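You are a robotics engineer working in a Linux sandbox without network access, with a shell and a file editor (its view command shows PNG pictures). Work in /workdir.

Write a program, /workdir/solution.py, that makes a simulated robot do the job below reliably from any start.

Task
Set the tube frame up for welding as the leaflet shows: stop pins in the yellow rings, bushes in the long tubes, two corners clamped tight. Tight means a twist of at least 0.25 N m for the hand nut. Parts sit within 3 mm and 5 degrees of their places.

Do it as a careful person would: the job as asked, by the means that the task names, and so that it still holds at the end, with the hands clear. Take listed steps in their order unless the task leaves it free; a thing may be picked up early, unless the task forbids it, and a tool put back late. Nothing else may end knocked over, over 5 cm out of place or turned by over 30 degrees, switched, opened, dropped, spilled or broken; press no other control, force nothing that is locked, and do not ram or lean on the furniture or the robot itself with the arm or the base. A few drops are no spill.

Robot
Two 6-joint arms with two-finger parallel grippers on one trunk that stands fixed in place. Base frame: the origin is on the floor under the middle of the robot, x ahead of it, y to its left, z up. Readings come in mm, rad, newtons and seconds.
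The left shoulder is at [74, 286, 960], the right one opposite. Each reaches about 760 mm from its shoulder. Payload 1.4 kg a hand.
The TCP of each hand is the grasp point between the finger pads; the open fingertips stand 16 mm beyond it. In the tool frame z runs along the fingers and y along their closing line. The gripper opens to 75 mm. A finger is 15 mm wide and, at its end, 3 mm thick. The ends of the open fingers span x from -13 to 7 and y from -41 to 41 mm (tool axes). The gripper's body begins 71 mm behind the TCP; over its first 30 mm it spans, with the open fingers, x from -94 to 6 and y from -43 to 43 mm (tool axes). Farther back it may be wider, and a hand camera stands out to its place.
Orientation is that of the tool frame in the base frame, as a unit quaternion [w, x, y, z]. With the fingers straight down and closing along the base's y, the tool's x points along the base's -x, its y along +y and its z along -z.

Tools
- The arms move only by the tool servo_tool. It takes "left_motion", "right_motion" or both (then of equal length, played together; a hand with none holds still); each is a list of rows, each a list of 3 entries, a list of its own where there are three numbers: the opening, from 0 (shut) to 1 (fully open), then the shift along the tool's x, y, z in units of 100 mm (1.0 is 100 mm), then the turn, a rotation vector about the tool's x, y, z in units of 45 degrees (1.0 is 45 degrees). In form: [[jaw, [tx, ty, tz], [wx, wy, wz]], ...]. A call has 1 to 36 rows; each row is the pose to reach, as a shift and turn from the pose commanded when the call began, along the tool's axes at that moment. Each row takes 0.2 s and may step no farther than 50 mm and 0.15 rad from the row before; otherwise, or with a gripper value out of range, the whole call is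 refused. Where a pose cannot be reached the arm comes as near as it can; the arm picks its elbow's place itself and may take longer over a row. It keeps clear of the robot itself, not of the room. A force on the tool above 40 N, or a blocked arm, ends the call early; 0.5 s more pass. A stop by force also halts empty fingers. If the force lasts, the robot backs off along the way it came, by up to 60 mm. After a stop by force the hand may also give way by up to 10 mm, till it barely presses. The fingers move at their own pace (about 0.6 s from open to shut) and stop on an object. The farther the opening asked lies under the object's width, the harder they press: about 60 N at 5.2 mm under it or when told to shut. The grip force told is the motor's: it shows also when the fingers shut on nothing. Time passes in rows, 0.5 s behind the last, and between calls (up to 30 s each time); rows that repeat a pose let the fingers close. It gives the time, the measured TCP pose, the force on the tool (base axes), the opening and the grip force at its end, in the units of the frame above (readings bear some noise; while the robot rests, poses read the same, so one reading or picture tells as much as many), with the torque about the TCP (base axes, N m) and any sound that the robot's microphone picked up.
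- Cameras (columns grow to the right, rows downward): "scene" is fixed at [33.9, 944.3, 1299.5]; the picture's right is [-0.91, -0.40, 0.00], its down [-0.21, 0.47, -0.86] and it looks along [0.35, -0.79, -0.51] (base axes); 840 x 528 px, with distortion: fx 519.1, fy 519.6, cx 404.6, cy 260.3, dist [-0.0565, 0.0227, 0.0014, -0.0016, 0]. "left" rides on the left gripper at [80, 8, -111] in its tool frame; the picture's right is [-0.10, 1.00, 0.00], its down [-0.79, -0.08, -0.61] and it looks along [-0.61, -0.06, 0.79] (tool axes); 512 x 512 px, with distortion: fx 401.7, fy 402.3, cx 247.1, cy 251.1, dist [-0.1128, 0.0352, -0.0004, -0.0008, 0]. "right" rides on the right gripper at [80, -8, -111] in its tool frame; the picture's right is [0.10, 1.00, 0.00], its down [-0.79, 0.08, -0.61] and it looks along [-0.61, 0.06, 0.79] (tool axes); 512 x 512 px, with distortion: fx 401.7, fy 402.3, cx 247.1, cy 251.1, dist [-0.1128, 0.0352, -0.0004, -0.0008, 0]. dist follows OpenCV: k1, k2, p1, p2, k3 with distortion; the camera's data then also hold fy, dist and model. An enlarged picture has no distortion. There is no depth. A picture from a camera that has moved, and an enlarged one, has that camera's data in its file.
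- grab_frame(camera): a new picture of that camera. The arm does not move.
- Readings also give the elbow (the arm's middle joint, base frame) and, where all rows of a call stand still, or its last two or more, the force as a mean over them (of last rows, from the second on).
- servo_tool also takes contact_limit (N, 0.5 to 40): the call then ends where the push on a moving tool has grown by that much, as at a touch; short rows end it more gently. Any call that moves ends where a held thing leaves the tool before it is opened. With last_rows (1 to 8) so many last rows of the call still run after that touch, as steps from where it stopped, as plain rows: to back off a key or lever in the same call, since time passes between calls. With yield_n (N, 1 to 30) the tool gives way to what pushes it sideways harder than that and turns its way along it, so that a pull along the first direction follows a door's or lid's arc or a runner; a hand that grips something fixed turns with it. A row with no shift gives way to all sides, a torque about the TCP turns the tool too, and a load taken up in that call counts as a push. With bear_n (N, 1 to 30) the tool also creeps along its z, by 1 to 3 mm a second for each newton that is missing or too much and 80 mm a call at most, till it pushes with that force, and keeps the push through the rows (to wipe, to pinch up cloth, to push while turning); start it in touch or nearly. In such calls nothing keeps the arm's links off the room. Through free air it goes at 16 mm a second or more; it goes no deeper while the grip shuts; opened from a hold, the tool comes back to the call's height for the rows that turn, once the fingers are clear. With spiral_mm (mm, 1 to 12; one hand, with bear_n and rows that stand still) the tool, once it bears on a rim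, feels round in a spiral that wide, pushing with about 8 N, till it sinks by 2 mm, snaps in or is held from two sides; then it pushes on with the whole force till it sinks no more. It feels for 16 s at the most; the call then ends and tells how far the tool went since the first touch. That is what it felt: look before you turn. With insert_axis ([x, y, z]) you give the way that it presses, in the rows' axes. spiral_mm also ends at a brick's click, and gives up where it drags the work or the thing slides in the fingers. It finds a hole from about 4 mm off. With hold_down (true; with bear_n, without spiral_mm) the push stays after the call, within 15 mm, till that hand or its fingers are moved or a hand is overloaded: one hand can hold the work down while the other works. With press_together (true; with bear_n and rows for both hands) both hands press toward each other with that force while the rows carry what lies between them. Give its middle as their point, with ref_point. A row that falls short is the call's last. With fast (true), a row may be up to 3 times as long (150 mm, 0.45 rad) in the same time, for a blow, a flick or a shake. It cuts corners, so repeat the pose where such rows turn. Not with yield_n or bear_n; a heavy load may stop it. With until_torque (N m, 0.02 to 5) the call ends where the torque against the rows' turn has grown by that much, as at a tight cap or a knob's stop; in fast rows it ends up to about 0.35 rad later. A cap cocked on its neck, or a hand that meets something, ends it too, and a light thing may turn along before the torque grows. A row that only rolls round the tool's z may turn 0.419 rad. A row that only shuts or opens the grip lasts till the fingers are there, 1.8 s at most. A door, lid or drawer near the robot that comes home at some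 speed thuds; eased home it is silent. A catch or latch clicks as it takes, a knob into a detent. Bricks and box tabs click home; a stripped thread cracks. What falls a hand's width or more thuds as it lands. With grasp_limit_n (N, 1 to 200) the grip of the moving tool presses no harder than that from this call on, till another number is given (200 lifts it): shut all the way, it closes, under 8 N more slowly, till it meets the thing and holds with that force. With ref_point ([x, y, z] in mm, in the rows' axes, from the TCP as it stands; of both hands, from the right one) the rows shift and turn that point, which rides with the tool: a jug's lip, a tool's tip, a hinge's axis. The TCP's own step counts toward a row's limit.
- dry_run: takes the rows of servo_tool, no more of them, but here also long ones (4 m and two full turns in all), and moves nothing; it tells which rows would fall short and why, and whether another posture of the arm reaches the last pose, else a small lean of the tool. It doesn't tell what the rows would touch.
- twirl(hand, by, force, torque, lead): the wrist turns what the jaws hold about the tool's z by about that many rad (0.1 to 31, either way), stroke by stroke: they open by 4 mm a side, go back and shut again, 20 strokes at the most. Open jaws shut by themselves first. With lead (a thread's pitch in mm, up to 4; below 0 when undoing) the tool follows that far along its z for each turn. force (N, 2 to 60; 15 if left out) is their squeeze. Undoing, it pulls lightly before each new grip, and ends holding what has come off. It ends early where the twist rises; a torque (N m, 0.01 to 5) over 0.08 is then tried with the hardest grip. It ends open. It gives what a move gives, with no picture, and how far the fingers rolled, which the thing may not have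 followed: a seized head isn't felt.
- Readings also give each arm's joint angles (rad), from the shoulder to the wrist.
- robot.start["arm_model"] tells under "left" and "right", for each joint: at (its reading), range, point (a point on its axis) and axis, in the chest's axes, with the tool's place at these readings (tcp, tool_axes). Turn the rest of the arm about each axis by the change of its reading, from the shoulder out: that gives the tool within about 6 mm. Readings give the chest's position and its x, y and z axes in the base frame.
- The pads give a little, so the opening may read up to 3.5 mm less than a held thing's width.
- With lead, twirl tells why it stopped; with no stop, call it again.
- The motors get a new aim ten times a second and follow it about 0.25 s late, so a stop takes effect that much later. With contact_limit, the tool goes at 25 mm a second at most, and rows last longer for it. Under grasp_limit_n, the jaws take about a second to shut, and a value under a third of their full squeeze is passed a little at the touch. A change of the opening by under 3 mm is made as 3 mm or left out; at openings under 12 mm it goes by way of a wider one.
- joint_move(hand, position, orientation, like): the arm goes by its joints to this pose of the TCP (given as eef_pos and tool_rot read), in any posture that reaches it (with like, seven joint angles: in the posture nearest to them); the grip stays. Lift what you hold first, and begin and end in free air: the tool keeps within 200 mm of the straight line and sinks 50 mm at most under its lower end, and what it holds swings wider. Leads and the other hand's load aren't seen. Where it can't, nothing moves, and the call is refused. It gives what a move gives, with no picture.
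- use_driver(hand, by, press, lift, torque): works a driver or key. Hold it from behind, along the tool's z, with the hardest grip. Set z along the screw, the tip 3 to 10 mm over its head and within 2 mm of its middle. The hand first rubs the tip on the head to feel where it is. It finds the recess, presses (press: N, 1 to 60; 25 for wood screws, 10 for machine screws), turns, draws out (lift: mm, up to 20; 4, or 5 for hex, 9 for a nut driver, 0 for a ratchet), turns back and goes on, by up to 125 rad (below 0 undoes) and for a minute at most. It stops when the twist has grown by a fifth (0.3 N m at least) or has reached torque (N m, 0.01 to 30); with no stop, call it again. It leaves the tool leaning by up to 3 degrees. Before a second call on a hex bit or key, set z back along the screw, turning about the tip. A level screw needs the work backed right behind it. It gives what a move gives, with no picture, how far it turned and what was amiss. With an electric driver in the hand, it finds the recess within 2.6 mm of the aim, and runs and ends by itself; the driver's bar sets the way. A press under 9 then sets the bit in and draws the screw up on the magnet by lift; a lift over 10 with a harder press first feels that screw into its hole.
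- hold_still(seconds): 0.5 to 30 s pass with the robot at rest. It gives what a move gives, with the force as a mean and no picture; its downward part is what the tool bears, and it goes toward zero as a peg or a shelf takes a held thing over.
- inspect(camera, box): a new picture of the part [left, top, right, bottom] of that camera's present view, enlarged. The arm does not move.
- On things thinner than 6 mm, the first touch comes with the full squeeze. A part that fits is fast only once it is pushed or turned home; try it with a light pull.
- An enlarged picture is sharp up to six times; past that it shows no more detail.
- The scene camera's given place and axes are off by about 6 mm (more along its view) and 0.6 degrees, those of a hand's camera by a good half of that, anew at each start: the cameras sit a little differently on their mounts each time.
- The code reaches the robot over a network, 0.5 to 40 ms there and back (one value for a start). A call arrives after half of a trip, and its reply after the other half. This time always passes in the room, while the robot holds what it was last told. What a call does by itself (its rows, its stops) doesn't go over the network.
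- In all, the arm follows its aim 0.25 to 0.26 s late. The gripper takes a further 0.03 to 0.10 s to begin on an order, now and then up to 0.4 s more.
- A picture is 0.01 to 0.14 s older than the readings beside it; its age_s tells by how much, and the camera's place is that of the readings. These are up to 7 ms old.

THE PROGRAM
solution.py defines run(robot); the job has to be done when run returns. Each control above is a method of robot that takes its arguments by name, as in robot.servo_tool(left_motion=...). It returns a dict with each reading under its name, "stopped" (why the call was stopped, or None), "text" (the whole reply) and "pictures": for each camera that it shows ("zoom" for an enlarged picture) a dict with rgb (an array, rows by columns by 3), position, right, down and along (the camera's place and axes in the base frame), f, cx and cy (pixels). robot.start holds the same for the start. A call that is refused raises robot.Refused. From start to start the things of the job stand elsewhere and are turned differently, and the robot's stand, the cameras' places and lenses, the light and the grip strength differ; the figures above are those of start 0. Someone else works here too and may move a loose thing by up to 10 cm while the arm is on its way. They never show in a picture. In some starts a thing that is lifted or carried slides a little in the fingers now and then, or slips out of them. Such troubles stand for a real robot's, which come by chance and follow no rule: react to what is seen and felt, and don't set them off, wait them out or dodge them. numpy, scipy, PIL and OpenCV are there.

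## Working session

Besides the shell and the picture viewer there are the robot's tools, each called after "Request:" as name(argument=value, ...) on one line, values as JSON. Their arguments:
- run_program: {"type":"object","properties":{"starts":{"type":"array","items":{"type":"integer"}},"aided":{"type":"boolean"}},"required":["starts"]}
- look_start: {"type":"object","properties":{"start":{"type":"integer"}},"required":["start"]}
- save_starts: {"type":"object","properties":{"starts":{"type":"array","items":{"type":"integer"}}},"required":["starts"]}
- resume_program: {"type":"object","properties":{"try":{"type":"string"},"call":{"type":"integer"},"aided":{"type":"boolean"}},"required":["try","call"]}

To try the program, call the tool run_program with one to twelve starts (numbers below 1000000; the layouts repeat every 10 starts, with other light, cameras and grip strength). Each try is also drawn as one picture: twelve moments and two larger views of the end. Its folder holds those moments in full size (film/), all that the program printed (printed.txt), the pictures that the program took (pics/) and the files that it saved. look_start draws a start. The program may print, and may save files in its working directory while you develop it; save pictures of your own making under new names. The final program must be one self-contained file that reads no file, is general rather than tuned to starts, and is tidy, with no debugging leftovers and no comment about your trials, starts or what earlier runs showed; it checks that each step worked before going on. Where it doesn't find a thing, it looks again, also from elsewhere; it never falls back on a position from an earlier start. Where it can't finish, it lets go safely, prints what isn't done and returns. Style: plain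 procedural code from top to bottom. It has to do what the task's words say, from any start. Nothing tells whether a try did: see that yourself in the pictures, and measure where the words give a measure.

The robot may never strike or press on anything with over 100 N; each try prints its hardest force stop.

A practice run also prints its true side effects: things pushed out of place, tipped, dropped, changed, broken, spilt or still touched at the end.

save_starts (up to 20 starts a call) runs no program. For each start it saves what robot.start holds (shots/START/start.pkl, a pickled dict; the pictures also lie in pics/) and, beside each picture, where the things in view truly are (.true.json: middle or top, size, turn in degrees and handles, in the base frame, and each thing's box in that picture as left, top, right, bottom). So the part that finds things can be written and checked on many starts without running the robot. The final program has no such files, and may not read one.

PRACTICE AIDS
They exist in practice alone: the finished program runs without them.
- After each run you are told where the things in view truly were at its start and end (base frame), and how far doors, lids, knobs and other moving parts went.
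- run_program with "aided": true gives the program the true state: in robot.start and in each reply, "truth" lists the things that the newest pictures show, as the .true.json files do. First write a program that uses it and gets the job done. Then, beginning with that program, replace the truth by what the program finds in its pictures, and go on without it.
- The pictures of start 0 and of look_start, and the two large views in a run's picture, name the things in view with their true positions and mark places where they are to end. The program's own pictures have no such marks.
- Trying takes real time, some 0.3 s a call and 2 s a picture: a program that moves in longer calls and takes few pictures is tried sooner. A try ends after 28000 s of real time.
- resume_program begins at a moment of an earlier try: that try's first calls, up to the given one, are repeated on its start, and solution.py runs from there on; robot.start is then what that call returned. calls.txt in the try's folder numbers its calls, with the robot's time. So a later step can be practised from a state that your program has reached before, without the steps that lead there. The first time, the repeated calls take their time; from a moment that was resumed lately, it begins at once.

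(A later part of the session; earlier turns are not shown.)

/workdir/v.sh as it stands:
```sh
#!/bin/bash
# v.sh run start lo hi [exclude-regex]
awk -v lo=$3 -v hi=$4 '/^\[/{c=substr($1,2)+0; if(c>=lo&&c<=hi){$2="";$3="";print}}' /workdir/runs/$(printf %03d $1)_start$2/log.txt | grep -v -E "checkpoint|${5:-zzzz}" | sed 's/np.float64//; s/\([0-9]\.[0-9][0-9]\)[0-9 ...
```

```bash
cd /workdir; ./v.sh 29 97 740 1060 'settled|sight |trim|shove|INSPECT' 140 | head -135
```

```text
[741 grip 0.89 1.0 [ 1.25 -0.05 -1. -0.24]
[746 dip [3.05 0.34 7.08] [ 6.67 -0.1 0.53 -0.38 -0.42 0. ] [ 0.11 1.2 0.3 1.17 -0.11 0.25]
[747 pushed [15.42 -1.86 17.97 -0.12 -2.62 -0.35] [ 0.14 0.78 0.44 1.11 -0.1 0.37]
[748 pushed [15.9 -1.63 7.69 -0.14 -2.57 -0.16] [ 0.11 0.52 0.38 -0.84 -0.11 0.17]
[749 pushed [19.85 -3.21 1.17 0.07 -3.46 -0.14] [ 0.22 0.87 0.55 -0.41 -0.12 0.16]
[750 grip 0.81 0.88 [-0.27 0.08 0.21 0.06]
[750 MISS 0 [15.01 10.44] -19.77 news [ 1.47 1.62 -0.5 ]
[760 dip [4.82 0.89 9.17] [ 7.88 0.86 1.37 -0.12 -2.73 -0.13] [-0.04 1.47 0.2 1.42 -0.03 -0.03]
[761 pushed [14.57 -2.69 16.82 0.28 -4.05 -0.09] [ 0.2 0.58 0.68 0.32 -0. 0.05]
[762 pushed [15.1 -0.98 6.98 0.21 -4.01 -0.37] [-0.05 0.84 0.23 -0.81 -0.22 0.03]
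[763 pushed [19.45 -2.64 1.78 0.42 -4.85 -0.34] [ 0.03 1.08 0.63 -0.6 -0.23 0.02]
[764 grip 0.91 0.88 [ 0.03 -0.02 -0.03 -0.01]
[764 MISS 1 [15.02 11.03] -19.42 news [ 0.59 0.81 -0.5 ]
[771 dip [ 3.46 -0.32 8.6 ] [ 8.4 0.57 1.19 -0.61 -0.63 0.33] [ 0.08 1.37 0.32 1.55 0.02 -0.05]
[772 pushed [12.57 -0.8 14.38 -0.56 -1.14 0.26] [ 0.17 0.59 0.7 -0.46 0.11 0.03]
[773 pushed [17.26 -0.61 1.49 -0.52 -2.07 -0.02] [ 0.04 1.09 0.48 -0.3 0.03 0.03]
[774 grip 0.91 0.91 [-0.04 0.03 0.12 0.04]
[774 MISS 2 [13.79 12.15] -20.06 news [ 0.01 0.6 -0.5 ]
[785 dip [3.78 0.1 8.57] [ 7.25 -0.1 1.92 -0.38 -2.36 0.09] [0.16 1.72 0.31 1.29 0.16 0.03]
[786 pushed [15.13 -0.81 18.13 -0.21 -3.86 -0.39] [0.04 0.68 0.59 0.69 0.03 0.15]
[787 pushed [15.83 0.09 7.08 -0.31 -3.42 -0.52] [-0.09 0.46 0.48 -0.93 -0.07 0.15]
[788 pushed [21.45 -1.75 1.99 -0.08 -4.72 -0.54] [ 0. 0.95 0.31 0.47 -0.05 0.14]
[789 grip 0.83 0.83 [-0.1 -0.16 0.09 0.01]
[789 MISS 3 [15.6 12.83] -19.45 news [-0.07 0.2 -0.5 ]
[799 dip [3.64 0.39 8.59] [ 8.1 -1.17 2.42 -0.58 -2.44 0.12] [ 0.12 1.31 0.07 1.35 0.01 -0.02]
[800 pushed [13.96 -1.48 16.5 -0.46 -3.51 -0.15] [ 0.02 0.48 0.38 0.52 -0.11 -0.02]
[801 pushed [14.44 -1.17 5.61 -0.44 -3.61 -0.32] [-0.06 0.54 -0.11 -0. -0.21 0.02]
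[802 pushed [20.06 -2.14 2.46 -0.29 -4.98 -0.48] [-0.05 1.02 0.24 0.41 -0.21 0.03]
[803 pushed [24.48 -3.9 2.62 -0.06 -6.2 -0.53] [ 0.05 1.25 -0.01 0.93 -0.18 0.05]
[804 grip 0.81 0.85 [-0.08 -0.16 0.17 0.03]
[804 MISS 4 [19.45 16.49] -19.72 news [-0.08 -0.74 -0.5 ]
[811 dip [ 3.24 -0.2 8.52] [ 7.42 -0.47 2.36 0.32 -2.04 0.15] [ 0.07 1.51 0.03 1.6 -0.02 -0.05]
[812 pushed [14.37 -1.64 18.61 0.54 -3.37 -0.07] [ 0.04 0.8 0.65 0.23 -0.13 -0.03]
[813 pushed [14.77 -0.95 7.45 0.48 -3.1 -0.31] [-0.08 0.47 0.28 -0.69 -0.23 0.05]
[814 pushed [20.45 -3.68 2.64 0.76 -4.48 -0.18] [ 0.12 1.03 0.37 0.28 -0.12 0.03]
[815 pushed [25.65 -4.58 2.81 0.89 -5.67 -0.31] [ 0.13 1.2 0.29 0.75 -0.11 0.04]
[816 grip 0.93 0.93 [ 0.23 -0.01 -0.22 -0.05]
[816 MISS 5 [22.05 13.72] -19.84 news [ 0.05 -0.22 -0.5 ]
[824 dip [2.49 0.16 7.71] [ 7.3 -0.12 2.72 -0.38 -2.13 0.34] [ 0.14 1.6 0.32 1.31 0.03 -0.12]
[825 pushed [11.78 -1.04 16.55 -0.22 -3.1 0.05] [ 0.12 0.7 0.18 0.42 -0.04 -0.02]
[826 pushed [11.71 -0.63 5.55 -0.26 -3.09 -0.01] [ 0.06 0.6 -0.12 -0.16 -0.07 -0.03]
[827 pushed [18.09 -1.53 3.05 -0.04 -4.69 -0.26] [ 0.02 1.04 0.19 0.7 -0.16 -0.02]
[828 grip 0.87 0.91 [-0.15 0.31 0.07 0.03]
[828 MISS 6 [15.71 13.62] -19.84 news [ 0.08 0.04 -0.5 ]
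[838 dip [ 3.29 -1.42 8.16] [ 9.19 -1.14 3.06 -0.08 -2.53 0.23] [ 0.22 1.55 0.17 1.93 0.26 -0.03]
[839 pushed [16.75 -2.62 19.35 0.16 -4.02 -0.1 ] [0.19 0.79 0.51 0.56 0.18 0.06]
[840 pushed [17.06 -1.86 9.19 0.14 -3.7 -0.19] [ 0.04 0.84 0.31 -1.12 0.01 0.03]
[841 pushed [25.09 -4.41 3.58 0.4 -5.55 -0.26] [0.21 0.9 0.37 0.91 0.12 0.06]
[842 pushed [30.97 -5.1 3.49 0.6 -6.88 -0.5 ] [0.13 1.31 0.26 1.01 0. 0.07]
[843 grip 0.82 0.9 [ 0.65 0.05 -0.66 -0.11]
[843 MISS 7 [22.96 16.28] -19.87 news [-0.16 -0.21 -0.5 ]
[844 MISHAP a washer would not go in
[847 grip 0.96 0.99 [ 0.24 -0.17 -0.37 -0.07]
[855 dip [1.38 0.08 2.78] [ 1.88 0.74 -0.98 -0.25 -0.37 0.2 ] [ 0.04 1.33 -0.13 0. -0.07 -0.1 ]
[859 PUT washer 1.02 [-0. -0. -0.] [ 3.71 -1.12 0. ]
[868 MOVE washer [ 276.57 -380.27 -29.5 ] [-50. 100.] right 2.9 [44/0>44/0 gaps [8, 8]]
[871 seen washer 1.02 [-0. -0. -0.] [-0.68 -1.52 -0.76]
[875 closed 24.5 [-0.73 -0.43 -2.25 -0.13 0.03 -0.31]
[879 grip 0.99 0.99 [ 0.72 0.07 -0.89 -0.27]
[885 dip [2.63 0.36 7.22] [ 5.15 0.24 0.7 -0.03 -0.4 0.23] [ 0.1 1.39 -0.02 0.7 0. -0. ]
[886 pushed [15.65 -1.34 20.32 0.36 -2.89 -0.32] [ 0.02 0.93 0.6 0.99 -0.2 0.11]
[887 grip 0.82 0.87 [ 0.78 -0.02 -0.96 -0.18]
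[887 MISS 0 [11.62 8.96] -0.54 news [-0.43 0.29 -0.5 ]
[894 dip [3.18 0.37 7.73] [ 5.58 -0.12 1.08 -0.29 -0.78 0.46] [ 0.25 1.37 0.1 1.06 0.27 -0.07]
[895 pushed [14.4 -1.18 19.4 -0.07 -2.75 0.05] [ 0.15 0.88 0.67 0.58 0.17 -0.01]
[896 grip 0.84 0.95 [-0.39 0.18 -0.3 0.15]
[896 MISS 1 [11.18 9.45] -1.33 news [-0.27 0.05 -0.5 ]
[901 dip [ 2.92 -0.1 8.04] [ 6.06 -0.52 1.89 0.1 -1.25 0.37] [ 0.12 1.51 0.04 1.46 0.28 -0.15]
[902 pushed [13.16 -1.85 19.02 0.28 -3.14 0.03] [ 0.14 0.94 0.29 0.81 0.33 -0.04]
[903 pushed [13.76 -2.27 8.48 0.34 -3.21 -0.03] [ 0.15 0.42 0.14 -0.3 0.28 0.01]
[904 pushed [19.13 -3.08 2.35 0.5 -4.58 -0.17] [ 0.13 0.9 0.33 0.29 0.25 -0.01]
[905 pushed [24.01 -3.72 2.3 0.64 -5.58 -0.38] [0.09 0.97 0.35 0.42 0.17 0.02]
[906 grip 0.71 0.84 [ 0.11 -0.01 0.54 0.08]
[906 MISS 2 [19.66 13.99] -19.73 news [ 1.29 1.45 -0.5 ]
[916 dip [ 2.08 -1.75 7.54] [ 7.42 -1.94 1.94 0.48 -2.38 0.18] [ 0.15 1.1 0.23 1.58 0.41 -0.07]
[917 pushed [15.34 -1.79 18.67 0.69 -4.08 -0.31] [-0.07 0.76 0.38 0.98 0.11 -0.05]
[918 pushed [15.67 -3.4 8.85 0.84 -3.85 -0.21] [ 0.05 0.7 0.32 -0.84 0.11 0.01]
[919 pushed [20.84 -3.8 2.27 0.98 -5.06 -0.36] [-0.01 1.04 0.25 0.31 0.02 -0.03]
[920 pushed [24.89 -5.64 2.37 1.16 -6.17 -0.34] [ 0.13 1.21 0.06 0.87 0.13 -0.01]
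[921 grip 0.98 0.98 [ 0.64 -0.08 -0.81 -0.13]
[921 MISS 3 [19.42 11.54] -19.53 news [ 0.4 0.43 -0.5 ]
[931 dip [2.25 0.01 7.95] [ 7.45 1.47 2.43 -0.89 -2. 0.14] [ 0. 1.42 0.15 1.17 -0.12 -0.17]
[932 pushed [12.62 0.38 16.55 -0.77 -3.1 -0.23] [ 0.01 0.68 0.24 0.53 -0.12 0.01]
[933 pushed [12.95 1.38 5.85 -0.81 -3.15 -0.41] [-0.14 0.66 -0.09 -0.13 -0.25 0.01]
[934 pushed [19.15 0.11 2.51 -0.6 -4.68 -0.54] [-0.11 0.97 0.21 0.7 -0.27 -0.01]
[935 pushed [24.41 -1.26 2.49 -0.4 -5.92 -0.65] [-0.06 1.11 0.1 1.01 -0.27 0.02]
[936 grip 0.68 0.82 [-0.21 0.16 -0.21 0.03]
[936 MISS 4 [16.96 17.42] -19.46 news [ 0.13 0.21 -0.5 ]
[946 dip [ 3.71 -0.32 8.66] [ 8.97 -1.89 3.15 1.09 -4.46 0.05] [ 0.13 1.73 -0.04 2.35 0.19 -0.18]
[947 pushed [12.87 -1.35 16.96 1.14 -5.03 -0.44] [-0.06 0.91 0.32 -0.15 -0.01 -0.04]
[948 pushed [12.87 -2.74 5.77 1.25 -4.65 -0.3 ] [ 0.05 0.6 0.19 -0.7 0.01 0.01]
[949 pushed [20.19 -3.22 3.36 1.33 -6.3 -0.44] [ 0.01 1.04 0.29 0.76 0.02 -0.07]
[950 grip 0.91 0.91 [ 0.39 -0.12 -0.08 -0.02]
[950 MISS 5 [17.46 9.95] -19.16 news [-0.1 0.55 -0.5 ]
[957 dip [ 2.99 -0.52 7.94] [ 8.06 2.77 2.84 -0.83 -1.92 -0.17] [-0.1 1.74 0.01 1.59 -0.09 -0.05]
[958 pushed [ 9.6 1.93 13.87 -0.68 -2. -0.12] [-0.08 0.7 0.07 -0.32 -0.19 -0.08]
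[959 pushed [16.7 0.71 3.13 -0.53 -3.38 -0.29] [-0.08 1.12 0.45 0.15 -0.2 -0.06]
[960 pushed [22.86 -0.14 2.85 -0.37 -4.98 -0.51] [-0.09 1.26 0.12 1.63 -0.2 -0.05]
[961 grip 0.63 0.74 [-0.02 -0.11 -0.2 0.76]
[961 MISS 6 [18.01 17.61] -19.88 news [ 0.21 -0.19 -0.5 ]
[969 dip [3.56 0.25 8.5 ] [ 8.71 1.62 3.54 -0.3 -2.55 -0.14] [-0.06 1.9 0.06 1.84 -0.01 -0.18]
[970 pushed [14.54 0.61 17.82 -0.15 -3.75 -0.46] [-0.08 0.7 0.21 0.62 -0.05 -0.06]
[971 pushed [15.02 0.05 7.19 0.07 -3.28 -0.55] [-0.16 0.7 0.4 -1.19 -0.38 -0.02]
[972 pushed [22.28 -1.19 3.64 0.19 -4.94 -0.67] [-0.11 1.16 0.34 0.46 -0.27 -0.02]
[973 pushed [28.02 -1.78 3.72 0.33 -6.49 -0.92] [-0.15 1.45 0.04 1.31 -0.3 -0. ]
[974 grip 0.73 0.74 [-0.42 -0.06 0.57 0.17]
[974 MISS 7 [19.72 17.69] -19.53 news [-0.14 -0.32 -0.5 ]
[975 MISHAP a washer would not go in
[979 grip 0.77 1.0 [ 0.69 -0.07 -0.67 -0.35]
[984 dip [2.34 0.9 6.25] [ 2.42 0.37 -1.1 0.38 -0.09 -0.62] [-0.01 1.61 -0.35 0.82 -0.28 0.01]
[988 PUT washer 1.0 [-0. -0. 0.] [ 5.34 -1.88 0.09]
[1001 MOVE washer [ 281.23 -383.67 -29.5 ] [-50. 100.] right 3.4 [44/0>44/0 gaps [8, 8]]
[1006 seen washer 0.98 [-0. -0. -0.] [0.74 0.23 0.12]
[1014 closed 24.0 [ 1.19 0.47 0.79 0.01 -0.53 0.31]
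[1019 grip 0.48 0.96 [ 1.22 -0.17 0.06 -0.27]
[1024 dip [2.77 0.35 8.17] [ 0.38 -0.12 -0.27 0.12 0.34 0.37] [ 0.01 1.91 -0.07 -0.37 -0.11 0.08]
[1025 pushed [ 0.84 1.67 20.07 0.02 0.02 0.02] [-0.25 2.71 0.7 -3.19 -0.25 0.08]
[1026 PLUMB [-1.88 1.85 17.65 0.04 0.75 0.23] [-0.11 0.76 0.3 2.39 -0.19 -0.05]
[1027 pushed [-1.39 0.82 8.23 0.21 0.77 0.02] [-0.09 0.66 0.07 -0.84 -0.34 0.13]
[1028 pushed [-0.59 -0.09 0.69 0.32 0.67 0.12] [-0.02 1.25 0.3 -1.57 -0.35 0.11]
[1031 PUT washer 1.01 [ 0. -0. -0.] [-0.22 -0.07 0.34]
[1031 MOVE nut [-186.84 -285.97 -19. ] [ 50. -100.] right 0.2 [0/0>0/0 gaps [8, 8]]
[1034 seen nut 1.0 [-0. -0. -0.72] [ 0.42 -1.39 0.19]
[1037 closed 38.5 [-0.17 -0.7 -1.03 -0.28 0.54 0.06]
[1041 grip 0.78 0.77 [-0.27 0.11 0.35 0.04]
[1044 dip [ 2.12 -2.03 7.65] [-0.57 -0.66 -3.66 -0.27 0.58 -0.24] [ 0.1 1.76 -0.38 0.39 0.24 -0.2 ]
[1045 grip 1.0 0.99 [ 0.02 -0.02 0. 0.02]
[1045 MISS 0 [-0.15 -0.16] -3.17 news [ 0.36 -0.72 -0.5 ]
[1048 started -170.0 [-0.46 -0.57 0.01] [ 0.2 0.21 -0.38 0.17 0.33 -0.04] [0.08 0.36 0.02]
[1049 pulled [-1.57 -2.2 1.49 0.28 -0.4 -0.16] [-0.09 -2.04 -2.55 3.41 0.06 -0.35]
[1053 PUT nut 0.91 [-0. -0. -0.37] [ 0.09 0.02 -0.4 ]
[1053 MOVE nut [ -83.54 -515.29 -19. ] [-50. 100.] right 0.3 [0/0>0/0 gaps [8, 8]]
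[1056 seen nut 0.99 [-0. 0. -0.18] [-2.2 -0.14 0.1 ]
[1060 closed 38.5 [ 0.25 -1.04 -1.02 0.06 0.46 -0.54]
```

```bash
cd /workdir && ls && wc -l src/*.py && cat src/p9*.py
```

```text
build.py
dbg.py
e1.py
e2.py
e3.py
e4.py
ed.py
exp_head.py
fake.py
fit3.py
kin.py
lib.py
lint.py
mont.py
mv.py
old
pics
q.sh
r.py
runs
shots
solution.py
src
st0.pkl
st1.pkl
st1b.pkl
start0
t10.py
t100.py
t101.py
t11.py
t12.py
t13.py
t20.py
t21.py
t22.py
t23.py
t24.py
t25.py
t26.py
t3.py
t30.py
t31.py
t32.py
t33.py
t4.py
t40.py
t41.py
t42.py
t43.py
t44.py
t45.py
t46.py
t47.py
t48.py
t49.py
t5.py
t50.py
t51.py
t52.py
t53.py
t54.py
t55.py
t56.py
t57.py
t58.py
t59.py
t6.py
t60.py
t61.py
t62.py
t63.py
t64.py
t65.py
t66.py
t67.py
t68.py
t69.py
t7.py
t70.py
t71.py
t72.py
t73.py
t74.py
t75.py
t76.py
t77.py
t78.py
t79.py
t8.py
t80.py
t81.py
t82.py
t83.py
t84.py
t85.py
t86.py
t87.py
t88.py
t89.py
t9.py
t90.py
t91.py
t92.py
t93.py
t94.py
t95.py
t96.py
t97.py
t98.py
t99.py
tail_args.py
tail_resume.py
two.sh
v.sh
vis0.py
    77 src/p0_head.py
   111 src/p1_arm.py
    80 src/p2_shapes.py
   218 src/p3_see.py
   146 src/p4_fit.py
   306 src/p5_search.py
   376 src/p6_plan.py
   265 src/p7_move.py
   174 src/p8_look.py
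   625 src/p9_job.py
  2378 total


# ---------------------------------------------------------------- taking and setting parts

WEIGHTS = {'pin': 1.1, 'bush': 0.7, 'washer': 0.3, 'nut': 0.4, 'bar': 2.2, 'short tube': 2.8, 'long tube': 4.6}
# Where to aim, beside the best guess, in the tries to get a part in.
PECKS = [(0, 0), (0, 0), (1.4, 0), (-1.4, 0), (0, 1.5), (0, -1.5), (2.6, 0), (-2.6, 0)]


def hover(hand, tool, points, least):
    """Joint angles above the tool pose, clear of everything. The wrist stands a little off, so that it has to
    move on the way down and cannot stick beside its aim."""
    heights = widen(height_map(STATE['things'], [STATE[hand]['held']]), 18)
    q = joints_for(hand, shift(max(least, overlap(heights, tool, points, 16)) * Z) @ tool)
    return q + np.where(q >= joints_for(hand, tool), 1, -1) * [0, 0, 0, 0, 1.7 * DEG, 1.7 * DEG]


def as_arm_sees(view):
    """Takes poses found in the view into the frame in which the arm's model places the tool."""
    return true_tool(view['hand'], view['q'], view['drive']) @ mount(view['hand']) @ inverse(view['camera'])


def in_reach(hand, tool):
    q = joints_for(hand, tool)
    return abs(within_range(q) - q).max() < 1e-6


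def sight_part(hand, thing):
    """Look at a part from close by. Gives what takes its former pose to the present one, as the arm sees it. The
    hand's shadow can hide a dark part, so a faint outline will do for one that other views have found here again."""
    view, former = look(hand), thing['T']
    score, T = spot_again(view, thing)
    say('seen', thing['kind'], score, step_of(inverse(former) @ T)[3:] / DEG, T[:3, 3] - former[:3, 3])  # DBG
    if score < 0.5:
        T = former
    if thing['placed']:
        T = T @ shift((inverse(T) @ former)[0, 3] * X)
    thing['T'] = T
    least = 0.15 if times_missed(former) and not span_of(thing['kind']) else 0.5
    gone = not thing['placed'] and (score < least or ends_fit([view], thing) < 0.65)
    thing['T'] = shift((former[2, 3] - T[2, 3]) * Z) @ T
    if gone:
        STATE['empty'].append(former[:3, 3])
        raise RuntimeError(f"a {thing['kind']} is not where it should be")
    return as_arm_sees(view) @ T @ inverse(former)


def centred(grip, grasp):
    """The part's pose in the tool's frame once the fingers have squared it between them as the grasp has it."""
    grip = turn(np.cross(grip[:3, :3] @ grasp[:3, 1], Y)) @ grip
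    grip[1, 3] = inverse(grasp)[1, 3]
    return grip


def bear(hand, share):
    """Let the command lead by what this share of the held part's weight will bend the joints; below 0, no longer."""
    arm = STATE[hand]
    weight = share * WEIGHTS[arm['held']['kind']] * Z
    arm['leads'] = arm['leads'] + pressing(hand, [arm['read']], arm['grip'][:3, 3], weight) - arm['read']


def close_on(move):
    """Look at the part once more and grasp it."""
    hand, thing, kind, gap = move['hand'], move['thing'], move['thing']['kind'], move['gaps'][0]
    arm, (grasp, _, width, rough) = STATE[hand], move['grasp']
    opening = width + 2 * gap
    travel(hand, hover(hand, move['taken'] @ grasp, np.vstack([BODY, finger_points(opening, 0)]), 40), opening)
    taken = sight_part(hand, thing) @ move['taken']
    tool = taken @ grasp
    if not in_reach(hand, tool):
        raise RuntimeError(f'a {kind} is out of reach for this grasp')
    approach(hand, shift(27 * Z) @ tool, PAD, (gap / 3, 4), span_of(kind) / 2)
    glide(hand, [tool])
    if gap_to(hand, tool, PAD)[2] < -8:
        raise RuntimeError(f'the fingers did not get down beside a {kind}')
    trim(hand, tool, PAD, (1.6, 1), span_of(kind))
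    set_jaw(hand, 0)
    say('closed', arm['width'], off(hand, tool))  # DBG
    least, most = min(13 if rough else 99, width - 4.5), width + (4.5 if rough or kind == 'nut' else 2)
    if arm['width'] < 5:
        STATE['empty'].append(thing['T'][:3, 3])
    if not least < arm['width'] < most:
        raise RuntimeError(f'the fingers did not close on a {kind}')
    arm['grip'] = centred(inverse(tool_now(hand)) @ taken, grasp)


def take(move):
    hand, thing = move['hand'], move['thing']
    close_on(move)
    STATE[hand]['held'], thing['placed'] = thing, False
    bear(hand, 1)
    rise(hand, 40)


def nudge(move):
    """Grasp a long part where it lies and slide it into its place."""
    hand, thing, kind = move['hand'], move['thing'], move['thing']['kind']
    former, goal = thing['T'], nearest_goal(thing)
    way, angle = (goal - former)[:3, 3] * [1, 1, 0], turn_to(kind, former, goal)
    close_on(move)
    tool, middle = tool_now(hand), STATE[hand]['grip'][:3, 3]
    say('  wanted', way[:2], angle / DEG)  # DBG
    shove(hand, shift(way) @ about(carry(tool, [middle])[0], angle) @ tool, middle, span_of(kind), WEIGHTS[kind])
    thing['T'] = goal
    relax(hand)
    set_jaw(hand, GRIPS[kind][0] + 2 * move['gaps'][0])
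    rise(hand, 45)


def feel_grip(hand, view):
    """Correct the held part's pose in the hand by the view, and give how well it then fits. That it has slid or
    turned between the pads is believed only if that fits much better."""
    arm = STATE[hand]
    kind, tool = arm['held']['kind'], view['camera'] @ inverse(mount(hand))
    T, frame, heights = tool @ arm['grip'], tool @ shift(PAD), height_map(STATE['things'], [arm['held']])
    spread = np.array([1, 0.25, 1, 0.002, 0.02 if span_of(kind) else 0.004, 0.003])
    fits = [(0, refine([view], kind, T, frame, spread, heights))]
    for drop, pitch in itertools.product((0, 4, 8), (0, -0.1, 0.1) if span_of(kind) else (0,)):
        slid = shift(-drop * Z) @ frame @ spin(Y, pitch) @ inverse(frame) @ T
        fits.append((0.15, refine([view], kind, slid, frame, [2, 0.25, 2, 0.002, 0.04, 0.003], heights, (8, 5, 3, 2))))
    score, fit = max([(match(view, kind, one, heights)[0] - malus, one) for malus, one in fits],
                     key=lambda found: found[0])
    say('grip', match(view, kind, T, heights)[0], score, step_of(inverse(frame) @ fit @ inverse(T) @ frame)[[0, 1, 2, 4]] / [1, 1, 1, DEG])  # DBG
    if score > 0.5:
        arm['grip'] = inverse(tool) @ fit
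    return score


def foot_of(kind):
    return -SHAPES[kind]['rests'][0][1] * Z


def placed(kind):
    return [thing for thing in STATE['things'] if thing['kind'] == kind and thing['placed']]


def depth_of(kind, move):
    """How far the part slides into, onto or between something until it rests at its place."""
    if 'shank' in SHAPES[kind]:
        return SHAPES[kind]['shank'] * (move['place'][2, 2] > 0.9)
    if 'tube' in kind:
        return 25 * move['final'] * (kind == 'short tube' or bool(placed('short tube')))
    return (STUD_TOP - move['place'][2, 3] - foot_of(kind)[2]) * move['final']


def dip(hand, tool, foot, span):
    """Aim the foot of the held part from just above its place in the tool pose, and let it down by the shoulder
    alone, so that the other joints keep the aim."""
    arm, above = STATE[hand], 5 + span / 12
    learn_leads(hand, glide(hand, [shift((above + 2) * Z) @ tool], 0.3, foot), 0.4, 0.2)
    swing = levers(hand, arm['read'], foot)[:, 1]
    trim(hand, shift(above * swing / swing[2]) @ tool, foot, (0.7, 3), span, swing / swing[2])
    before = off(hand, tool, foot)  # DBG
    down = (gap_to(hand, tool, foot)[2] - 8) / swing[2] + arm['leads'][0, 1] - arm['command'][1] + arm['read'][1]
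    play(hand, arm['command'] + np.outer([0.3, 0.5, 0.7, 0.85, 1], down * np.eye(6)[1]))
    say('  dip', before[:3], off(hand, tool, foot), (arm['command'] - arm['read']) / DEG)  # DBG


def seat(hand, tool, foot, depth):
    """Push the held part down towards its place for as long as it follows. Gives how far above that it stays.
    A leaning hand also pushes outward when it is sent down, so a part that sticks is pressed on plumb."""
    arm = STATE[hand]
    for _ in range(4):
        above = -gap_to(hand, tool, foot)[2]
        if above < 2:
            break
        glide(hand, [shift(-min(above + 2.5, 10 if above > depth - 5 else 30) * Z) @ tool_now(hand)], 0.25, foot)
        say('  pushed', off(hand, tool, foot), (STATE[hand]['command'] - STATE[hand]['read']) / DEG)  # DBG
        gap = gap_to(hand, tool, foot)
        if arm['held']['kind'] == 'washer' and -gap[2] > max(above - 3, 10) and length(gap[:2]) < 3:
            forces = np.array([-2 * Z, X - 3 * Z, Y - 4 * Z, -X - 4 * Z, -Y - 4 * Z, -4 * Z])
            play(hand, arm['leads'].mean(0) + np.vstack([pressing(hand, [arm['read']], foot, one) for one in forces]))
            say('  PLUMB', off(hand, tool, foot), (STATE[hand]['command'] - STATE[hand]['read']) / DEG)  # DBG
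        if -gap_to(hand, tool, foot)[2] > above - 3:
            break
    gap = gap_to(hand, tool, foot)
    return -gap[2] if length(gap[:2]) < 9 else np.inf


def circling(hand, middle, tool, angle):
    """Joint angles that take the tool by the angle round the vertical through middle."""
    share = np.linspace(0, 1, int(abs(angle) / DEG / 3) + 3)
    return joints_for(hand, about(middle, share * angle) @ tool)


def start_thread(hand):
    """Press the held nut on the stud on which it rests and turn it. True if it then stands a light pull."""
    arm, tool = STATE[hand], tool_now(hand)
    middle = (tool @ arm['grip'])[:3, 3]
    free = np.isfinite(strain(hand, about(middle, np.arange(36) * 10 * DEG) @ tool))
    angle = -np.clip(strokes_from(free)[0], 60, 170) * DEG
    steer(hand, pressing(hand, circling(hand, middle, tool, angle), arm['grip'][:3, 3], -4 * Z), 0.6)
    relax(hand)
    tool = tool_now(hand)
    say('  started', angle / DEG, (tool @ arm['grip'])[:3, 3] - middle, (arm['command'] - arm['read']) / DEG, arm['torque'])  # DBG
    glide(hand, [shift(18 * Z) @ tool])
    say('  pulled', off(hand, tool), (arm['command'] - arm['read']) / DEG)  # DBG
    return tool_now(hand)[2, 3] < tool[2, 3] + 7


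def insert(hand, left, seen, depth):
    """Slide the held part into its hole, onto its stud or between its neighbours. After each miss a picture tells
    how to aim better. left is its pose in the end, seen takes that into the arm's frame."""
    arm, kind = STATE[hand], STATE[hand]['held']['kind']
    mouth = shift(depth * Z) @ left
    target, aim = carry(mouth, [foot_of(kind)])[0], seen @ mouth
    ahead = unit((target - arm_base(hand, arm['errors'])[:3, 3]) * [1, 1, 0])
    for attempt, peck in enumerate(PECKS):
        foot = carry(arm['grip'], [foot_of(kind)])[0]
        tool = shift(peck[0] * ahead + peck[1] * np.cross(Z, ahead)) @ aim @ inverse(arm['grip'])
        if not in_reach(hand, tool):
            break
        dip(hand, tool, foot, span_of(kind) / 2)
        if kind != 'nut' and seat(hand, shift(-depth * Z) @ tool, foot, depth) < (5 if 'tube' in kind else depth - 10):
            return
        view = look(hand)
        feel_grip(hand, view)
        felt = carry(tool_now(hand) @ arm['grip'], [foot_of(kind)])[0]
        shown = carry(view['camera'] @ inverse(mount(hand)) @ arm['grip'], [foot_of(kind)])[0]
        ray = unit(view['camera'][:3, 3] - shown)
        too_low = np.clip(np.clip(shown[2], target[2] - 2.5, target[2]) - shown[2], -3, 3)
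        miss = (shown - target + too_low * ray * ray[2] / (0.24 + ray[2] ** 2)) * [1, 1, 0]
        news = np.clip(felt - miss - carry(aim, [foot_of(kind)])[0], [-3.5, -3.5, -0.5], 3.5)
        say('  MISS', attempt, miss[:2], shown[2] - target[2], 'news', news)  # DBG
        if kind == 'nut' and length(miss) < 2 + 0.4 * attempt and start_thread(hand):
            return
        aim = shift(0.65 * news) @ aim
        rise(hand, np.clip(target[2] - shown[2], 0, depth) + 14)
    raise RuntimeError(f'a {kind} would not go in')


def lay(hand, move, tool):
    """Set the held part down. A long tube comes down midway between the stud and the pins."""
    arm, kind = STATE[hand], STATE[hand]['held']['kind']
    foot = carry(arm['grip'], [foot_of(kind)])[0]
    if move['final']:
        tool = shift(-3.2 * move['place'][:3, 1] - 1.3 * X) @ tool
        for height, tolerance in ((68, 2.5), (31, 1.5)):
            approach(hand, shift(height * Z) @ tool, foot, (tolerance, 4), span_of(kind))
    dip(hand, tool, foot, span_of(kind) * (1 if move['final'] else 0.5))
    if seat(hand, tool, foot, 0) > 12:
        raise RuntimeError(f'a {kind} did not come down at its place')


def between_mitres(place):
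    """How far from its place a tube goes in best: a little outward, and midway between the tubes at its ends."""
    ends = [(np.sign(tube['T'][:3, 3] @ place[:3, 0]), tube) for tube in placed('long tube') + placed('short tube')
            if abs(tube['T'][:3, 1] @ place[:3, 1]) < 0.5]
    room = sum(side * (tube['T'][:3, 3] @ (side * place[:3, 0] - place[:3, 1])) for side, tube in ends) / 2
    return 1.4 * place[:3, 1] + np.clip(room, -1.5, 1.5) * place[:3, 0] * (len(ends) == 2)


def let_go(hand, opening):
    """Open the hand and lift it. A part that stands on one edge has to bear on that first, or the hand would spring
    up and throw it back. The finger under it is then drawn out."""
    arm, on_edge = STATE[hand], abs(tool_now(hand)[2, 1]) > 0.7
    if on_edge:
        play(hand, np.linspace(arm['command'], pressing(hand, [arm['read']], PAD, -2 * Z)[0], 7)[1:])
    elif span_of(arm['held']['kind']) or arm['held']['kind'] == 'nut':
        relax(hand)
    bear(hand, -1)
    arm['held'] = None
    set_jaw(hand, opening)
    if on_edge:
        glide(hand, [tool_now(hand) @ shift(-32 * Z)])
    rise(hand, 45)


def put(move):
    """Bring the held part to its place, let it go and see that it is there."""
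    hand = move['hand']
    arm = STATE[hand]
    thing, kind = arm['held'], arm['held']['kind']
    depth = depth_of(kind, move)
    left = shift(between_mitres(move['place'])) @ move['left'] if depth and 'tube' in kind else move['left']
    travel(hand, hover(hand, left @ inverse(arm['grip']), hand_points(hand), depth + 25))
    view = look(hand)
    if not move['grasp']['rough'] and feel_grip(hand, view) < 0.2 - 0.05 * STATE['setbacks'] and move['final']:
< truncated lines 407-434 >
...ch', off(hand, stroke[0], TIP), (STATE[hand]['command'] - STATE[hand]['read']) / DEG)  # DBG
    path = joints_for(hand, np.concatenate([line(start, stop) for start, stop in zip(stroke, stroke[1:])]))
    down = -(0.9 + weight / 2 if plan['borne'] else 0.3) * Z
    forward = (0.6 * weight + 0.4 * length(down)) * unit(plan['way'])
    steer(hand, np.vstack([pressing(hand, path[:1], TIP, down), pressing(hand, path, TIP, down + forward)]), 0.15)
    say('  drawn', gap_to(hand, stroke[-1], TIP), (STATE[hand]['command'] - STATE[hand]['read']) / DEG)  # DBG
    relax(hand)
    rise(hand, 45)
    thing['T'] = shift(-0.15 * plan['way']) @ end
    review(thing, 130)
    say('  DRAGGED', *[np.r_[t['T'][:3, 3], yaw_of(t['T']) / DEG, t['T'][:3, 2]] for t in STATE['things'][-1:] + [dict(T=end)]])  # DBG


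# ---------------------------------------------------------------- screwing the nuts down

def plan_strokes(nut):
    """The hand and grasp that turn the nut best, and the yaws of the nut between which they can."""
    grasps, plans = grasps_of('nut')['tool'], []
    tools = (shift(nut['T'][:3, 3]) @ spin(Z, np.arange(36) * 10 * DEG))[:, None] @ grasps
    roomy = room_for(tools.reshape(-1, 4, 4), GRIPS['nut'][0] + 6, surroundings([nut])).reshape(36, -1) < 2
    for hand in SIDE:
        free = roomy & (np.maximum(strain(hand, tools), strain(hand, shift(45 * Z) @ tools)) < 1.2)
        strokes = (strokes_from(free) - 10) // 60 * 60
        worth = strokes + 100 * grasps[:, 2, 2] ** 2 - 10 * STATE[hand]['parked'] - 5 * strain(hand, tools).clip(0, 9)
        first, grasp = np.unravel_index(worth.argmax(), worth.shape)
        last = first * 10 - 5 - strokes[first, grasp]
        plans.append((worth.max(), hand, grasps[grasp], first * 10 * DEG, last * DEG))
    return max(plans, key=lambda plan: plan[0])[1:]


def sight_nut(hand, nut):
    """Measure the nut's height and turn on its stud."""
    view, heights = look(hand), height_map(STATE['things'], [nut])
    guesses = [shift(rise * Z) @ nut['T'] @ spin(Z, yaw * DEG) for rise in (0, -4, 4) for yaw in range(0, 60, 15)]
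    fits = [refine([view], 'nut', T, shift(T[:3, 3]), [0.3, 0.3, 3, 1e-4, 1e-4, 0.15], heights) for T in guesses]
    score, fit = max(((match(view, 'nut', T, heights)[0], T) for T in fits), key=lambda found: found[0])
    say('NUT', hand, score, fit[:3, 3], nut['T'][2, 3], (yaw_of(fit) - yaw_of(nut['T'])) / DEG % 60)  # DBG
    if score < 0.5:
        nut['placed'] = False
        raise RuntimeError('a nut is not on its stud')
    nut['T'] = shift([*nut['T'][:2, 3], fit[2, 3]]) @ spin(Z, yaw_of(fit))
    return as_arm_sees(view)


def twist_borne(hand, middle):
    """Twist on by a few degrees and give the twist that the nut then bears, in N m."""
    arm, tool, twist = STATE[hand], tool_now(hand), 0
    for degrees in (4, 7, 10):
        if twist < 0.6:
            steer(hand, circling(hand, middle, tool, -degrees * DEG)[-1:])
            twist = arm['torque'][2]
            say('  twist', degrees, step_of(tool_now(hand) @ inverse(tool))[5] / DEG, (arm['command'] - arm['read']) / DEG, arm['torque'])  # DBG
    relax(hand)
    arm['lost'] = False
    return twist


def screw_down(nut):
    """Look at the nut, then turn it stroke by stroke for two turns or until it is tight."""
    hand, grasp, first, last = plan_strokes(nut)
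    arm, opening, tight = STATE[hand], GRIPS['nut'][0] + 22, False
    STATE['task'] = dict(hand=hand, thing=nut)
    travel(hand, hover(hand, shift(nut['T'][:3, 3]) @ spin(Z, (first + last) / 2) @ grasp, BODY, 45), opening)
    seen = sight_nut(hand, nut)
    yaw = first - (first - yaw_of(nut['T'])) % (60 * DEG)
    tool = seen @ shift(nut['T'][:3, 3]) @ spin(Z, yaw) @ grasp
    glide(hand, [shift(32 * Z) @ tool, tool], 0.5)
    for strokes_left in range(int(4 * np.pi / (first - last)), -1, -1):
        middle = carry(seen, [nut['T'][:3, 3]])[0]
        trim(hand, tool, PAD, (2, 2), 20)
        set_jaw(hand, 0)
        if abs(arm['width'] - GRIPS['nut'][0]) > 6:
            raise RuntimeError('the fingers did not close on a nut')
        before = yaw_of(tool_now(hand) @ inverse(grasp))
        steer(hand, circling(hand, middle, tool, last - yaw), until_torque=0.6)
        say('  stroke', arm['width'], (yaw - last) / DEG, arm['lost'], arm['torque'], (tool_now(hand) @ inverse(grasp))[:3, 3] - middle)  # DBG
        tight = arm['lost'] and twist_borne(hand, middle) > 0.5
        turned = (before - yaw_of(tool_now(hand) @ inverse(grasp)) + 1) % (2 * np.pi) - 1
        nut['T'] = shift([0, 0, -PITCH * turned / 2 / np.pi]) @ nut['T'] @ spin(Z, -turned)
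        set_jaw(hand, opening)
        if tight or not strokes_left:
            break
        back = first + 3 * DEG - (first + 3 * DEG - yaw_of(nut['T'])) % (60 * DEG)
        tool = seen @ shift(nut['T'][:3, 3]) @ spin(Z, back) @ grasp
        steer(hand, circling(hand, middle, tool, yaw - turned - back)[::-1])
        yaw = back
    rise(hand, 45)
    if tight:
        sight_nut(hand, nut)
        if nut['T'][2, 3] > NUT_HOME + 2:
            raise RuntimeError('a nut jams above its washer')
        nut['tight'] = True


# ---------------------------------------------------------------- the job

ORDER = ('pin', 'long tube', 'short tube', 'bush', 'bar', 'washer', 'nut')
NUT_HOME = 63.0
# How far the tubes and bars may sit off their places before the parts of a kind go on.
ALLOWED = {'short tube': 1.1, 'bar': 1.4, 'washer': 1.9}


def goals_of(kind):
    if kind == 'pin':
        return [shift(hole + 1.5 * Z) for hole in GRID[RINGED]]
    if kind == 'long tube':
        return [spin(Z, angle) @ shift([0, 75.3, 12.5]) for angle in (np.pi / 2, -np.pi / 2)]
    if kind == 'short tube':
        return [spin(Z, angle) @ shift([0, 125.3, 12.5]) for angle in (0, np.pi)]
    if kind == 'bush':
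        return [shift(tube['T'][:3, 3] * [1, 1, 0] + 21 * Z) for tube in placed('long tube')]
    return [shift(stud + {'bar': 32, 'washer': 43.5, 'nut': 72}[kind] * Z) @ spin(Z, np.pi / 4) for stud in STUDS]


def open_goals(kind):
    return [goal for goal in goals_of(kind) if all(length((thing['T'] - goal)[:2, 3]) > 20 for thing in placed(kind))]


def nearest_goal(thing):
    return min(goals_of(thing['kind']), key=lambda goal: length((thing['T'] - goal)[:3, 3]), default=shift(999 * Z))


def turn_to(kind, T, goal):
    """The least turn about the vertical that makes a long part lie as at the goal."""
    period = SHAPES[kind]['period'] * DEG
    return (yaw_of(goal) - yaw_of(T) + period / 2) % period - period / 2 if span_of(kind) else 0


def misplacement(thing):
    """How far the part is from its nearest goal, and by how many degrees it is turned against that. A nut may be
    screwed down."""
    kind, T, goal = thing['kind'], thing['T'], nearest_goal(thing)
    away = (T - goal)[:3, 3] * [1, 1, kind != 'nut' or T[2, 3] < NUT_HOME - 5]
    return length(away), (abs(turn_to(kind, T, goal)) + np.arccos(min(T[2, 2], 1))) / DEG


def measure_frame():
    """Measure the tubes and bars on the plate from above. Gives them, each with the score of its fit."""
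    tubes = placed('long tube') + placed('short tube')
    things = tubes + placed('bar')
    spots = np.vstack([carry(thing['T'], np.outer([-2, 0, 2], span_of(thing['kind']) * X) + 12 * Z)
                       for thing in things])
    views = look_over(spots, max(len(tubes), 3), 260)
    for thing in things:
        kind, heights = thing['kind'], height_map(STATE['things'], [thing])
        thing['score'], T = locate(views, kind, [(0, thing['T'])], 6, heights)
        if thing['score'] > 0.4:
            thing['T'] = refine(views, kind, T, shift(T[:3, 3]), doubt_of(kind, T, 1.5, 0.1), heights)
        if len(tubes) < 4 and ends_fit(views, thing) < 0.5:
            thing['score'] = 0
    if len(tubes) == 4:
        fit_mitres(views, tubes)
    for thing in things: say('INSPECT', thing['kind'], thing['score'], thing['T'][:3, 3], yaw_of(thing['T']) / DEG, *misplacement(thing))  # DBG
    return things


def badness(thing, allowed):
    """Above 1, the part sits too far off its place. A tube's turn counts by what it makes at the ends."""
    away, turned = misplacement(thing)
    return max(away, turned * (2 * span_of(thing['kind']) * DEG if 'tube' in thing['kind'] else 0.7)) / allowed


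def true_up(kind):
    """Before the parts of this kind go on, slide the tubes and bars that sit badly into their places. One that is
    far off has to be set again. The demands ease with each round."""
    allowed = min(ALLOWED[kind] + 0.15 * STATE['rounds'][kind], 2.6)
    things = sorted(measure_frame(), key=lambda thing: -badness(thing, allowed))
    STATE['rounds'][kind] += 1
    STATE['trued'][kind] = STATE['rounds'][kind] > 9 or badness(things[0], allowed) < 1
    for thing in things:
        if thing['score'] < 0.45 and is_free(thing):
            STATE['trued'][kind], thing['placed'] = False, False
            review(thing, 150)
            mark_found(thing['kind'])
            return
    for thing in things[:2 * (not STATE['trued'][kind])]:
        if badness(thing, allowed) >= 1:
            STATE['task'] = move = plan_nudge(thing)
            if move:
                say('NUDGE', thing['kind'], move['hand'], move['grasp']['tool'][:3, 3], move['gaps'])  # DBG
                nudge(move)
            elif badness(thing, 2.6) > 1 and is_free(thing):
                thing['placed'] = False


def is_free(thing):
    """Whether nothing of a later step rests on the part or hems it in."""
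    return not placed({'long tube': 'bush', 'short tube': 'bar', 'bar': 'washer'}[thing['kind']])


def set_one(kind):
    """Make one move towards the open goals of this kind: set a part, shift it to a handier place, or seek one.
    Parts that lie on the plate go first, as they may be in the way."""
    loose = [thing for thing in STATE['things'] if thing['kind'] == kind and not thing['placed']]
    loose = [thing for thing in loose if (abs(thing['T'][:2, 3]) < [128, 178]).all()] or loose
    checkpoint(kind)  # DBG
    for thorough in (False, True):
        moves = [move for thing in loose for move in [plan_move(thing, open_goals(kind), thorough)] if move]
        move = min(moves, key=lambda move: move['cost'], default=dict(cost=np.inf, take=np.inf))
        if move['cost'] < 3.5:
            break
    drags = [plan_drag(thing) for thing in loose] if move['take'] > 4.5 else []
    drags = [plan for plan in drags if plan and plan['cost'] < move['take']]
    if drags:
        STATE['task'] = plan = min(drags, key=lambda plan: plan['cost'])
        STATE['setbacks'] += 0.7
        say('DRAG', kind, plan['thing']['T'][:3, 3], plan['thing']['T'][:3, 2], plan['hand'], plan['cost'], plan['ease'], plan['depth'], plan['way'], plan['angles'])  # DBG
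        drag(plan)
    elif moves:
        STATE['task'] = move
        say('MOVE', kind, move['thing']['T'][:3, 3], move['place'][:2, 3], describe(move))  # DBG
        take(move)
        put(move)
        if move['final']:
            STATE.update(setbacks=0, drags=[])
    else:
        STATE['setbacks'] += 4
        say('SEARCH', kind, [thing['T'][:3, 3] for thing in loose])  # DBG
        for thing in loose:
            forget(thing)
        search([kind], look_over(table_spots(36), 12))
        mark_found(kind)


def mark_found(kind):
    """A part that is found at its goal counts as placed."""
    for thing in STATE['things']:
        if thing['kind'] == kind and not thing['placed'] and max(misplacement(thing)) < 5:
            thing['placed'] = True


def recover():
    """Get the hand clear after a mishap. A part that it still holds goes back to where it came from; any other is
    sought round the place where it was last."""
    task = STATE['task']
    if not task:
        for hand in SIDE:
            if STATE[hand]['lost']:
                jump(hand, joints_for(hand, shift(30 * Z) @ tool_now(hand)))
        return
    hand, thing = task['hand'], task['thing']
    arm = STATE[hand]
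    if arm['held'] and arm['width'] > 10 and not task.get('returning'):
        task['returning'], STATE['trued'][thing['kind']] = True, False
        rise(hand, 40)
        put(dict(task, place=thing['T'], left=task['taken'], final=False, gaps=task['gaps'][::-1]))
        return
    if arm['held']:
        thing['T'] = shift(tool_now(hand)[:3, 3])
        let_go(hand, arm['width'] + 10)
    else:
        set_jaw(hand, max(arm['jaw'], arm['width'] + 10))
        rise(hand, 45)
    if not thing['placed']:
        review(thing, 150 if STATE['setbacks'] < 3 else 240)
        mark_found(thing['kind'])


def next_step():
    """Do the next thing that the leaflet's order asks for. False once nothing is left."""
    if 'table' not in STATE:
        take_stock()
        return True
    for kind in ORDER:
        if kind in ALLOWED and not STATE['trued'][kind]:
            checkpoint(kind)  # DBG
            true_up(kind)
            return True
        if len(placed(kind)) < PARTS[kind]:
            set_one(kind)
            return True
    for nut in placed('nut'):
        if not nut.get('tight'):
            checkpoint('nut')  # DBG
            screw_down(nut)
            return True
    measure_frame()
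    return False


def report():
    for kind in ORDER:
        if len(placed(kind)) < PARTS[kind]:
            print(f'Not done: {PARTS[kind] - len(placed(kind))} of {PARTS[kind]} of the kind {kind} are not set.')
        for thing in placed(kind):
            if span_of(kind) and (misplacement(thing)[0] > 3 or misplacement(thing)[1] > 5):
                print(f'Not done: a {kind} sits {misplacement(thing)[0]:.1f} mm off its place.')
            if kind == 'nut' and not thing.get('tight'):
                print('Not done: a nut is not tight.')


def work():
    troubled = False
    for step in itertools.count():
        try:
            if troubled:
                recover()
            STATE['task'], troubled = None, False
            if STATE['setbacks'] > 18 or step > 150 or not next_step():
                for hand in SIDE:
                    park(hand)
                return
        except Exception as mishap:
            if not isinstance(mishap, (RuntimeError, STATE['robot'].Refused)): say('MISHAP BUG', traceback.format_exc())  # DBG
            say('MISHAP', mishap)  # DBG
            STATE['setbacks'], troubled = STATE['setbacks'] + 1, True
            if STATE['setbacks'] > 25:
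                print(f'Giving up: {mishap}.')
                return


def run(robot):
    STATE.clear()
    STATE.update(robot=robot, things=[], eyes=[np.zeros(3)], empty=[], drags=[], task=None, setbacks=0,
                 rounds=dict.fromkeys(ALLOWED, 0), trued=dict.fromkeys(ALLOWED, False), dice=np.random.default_rng(0))
    for hand in SIDE:
        STATE[hand] = dict(name=hand, jaw=75, held=None, parked=True, lost=False, leads=np.outer([1, -1], FRICTION_LAG))
    note(robot.start)
    work()
    report()
```

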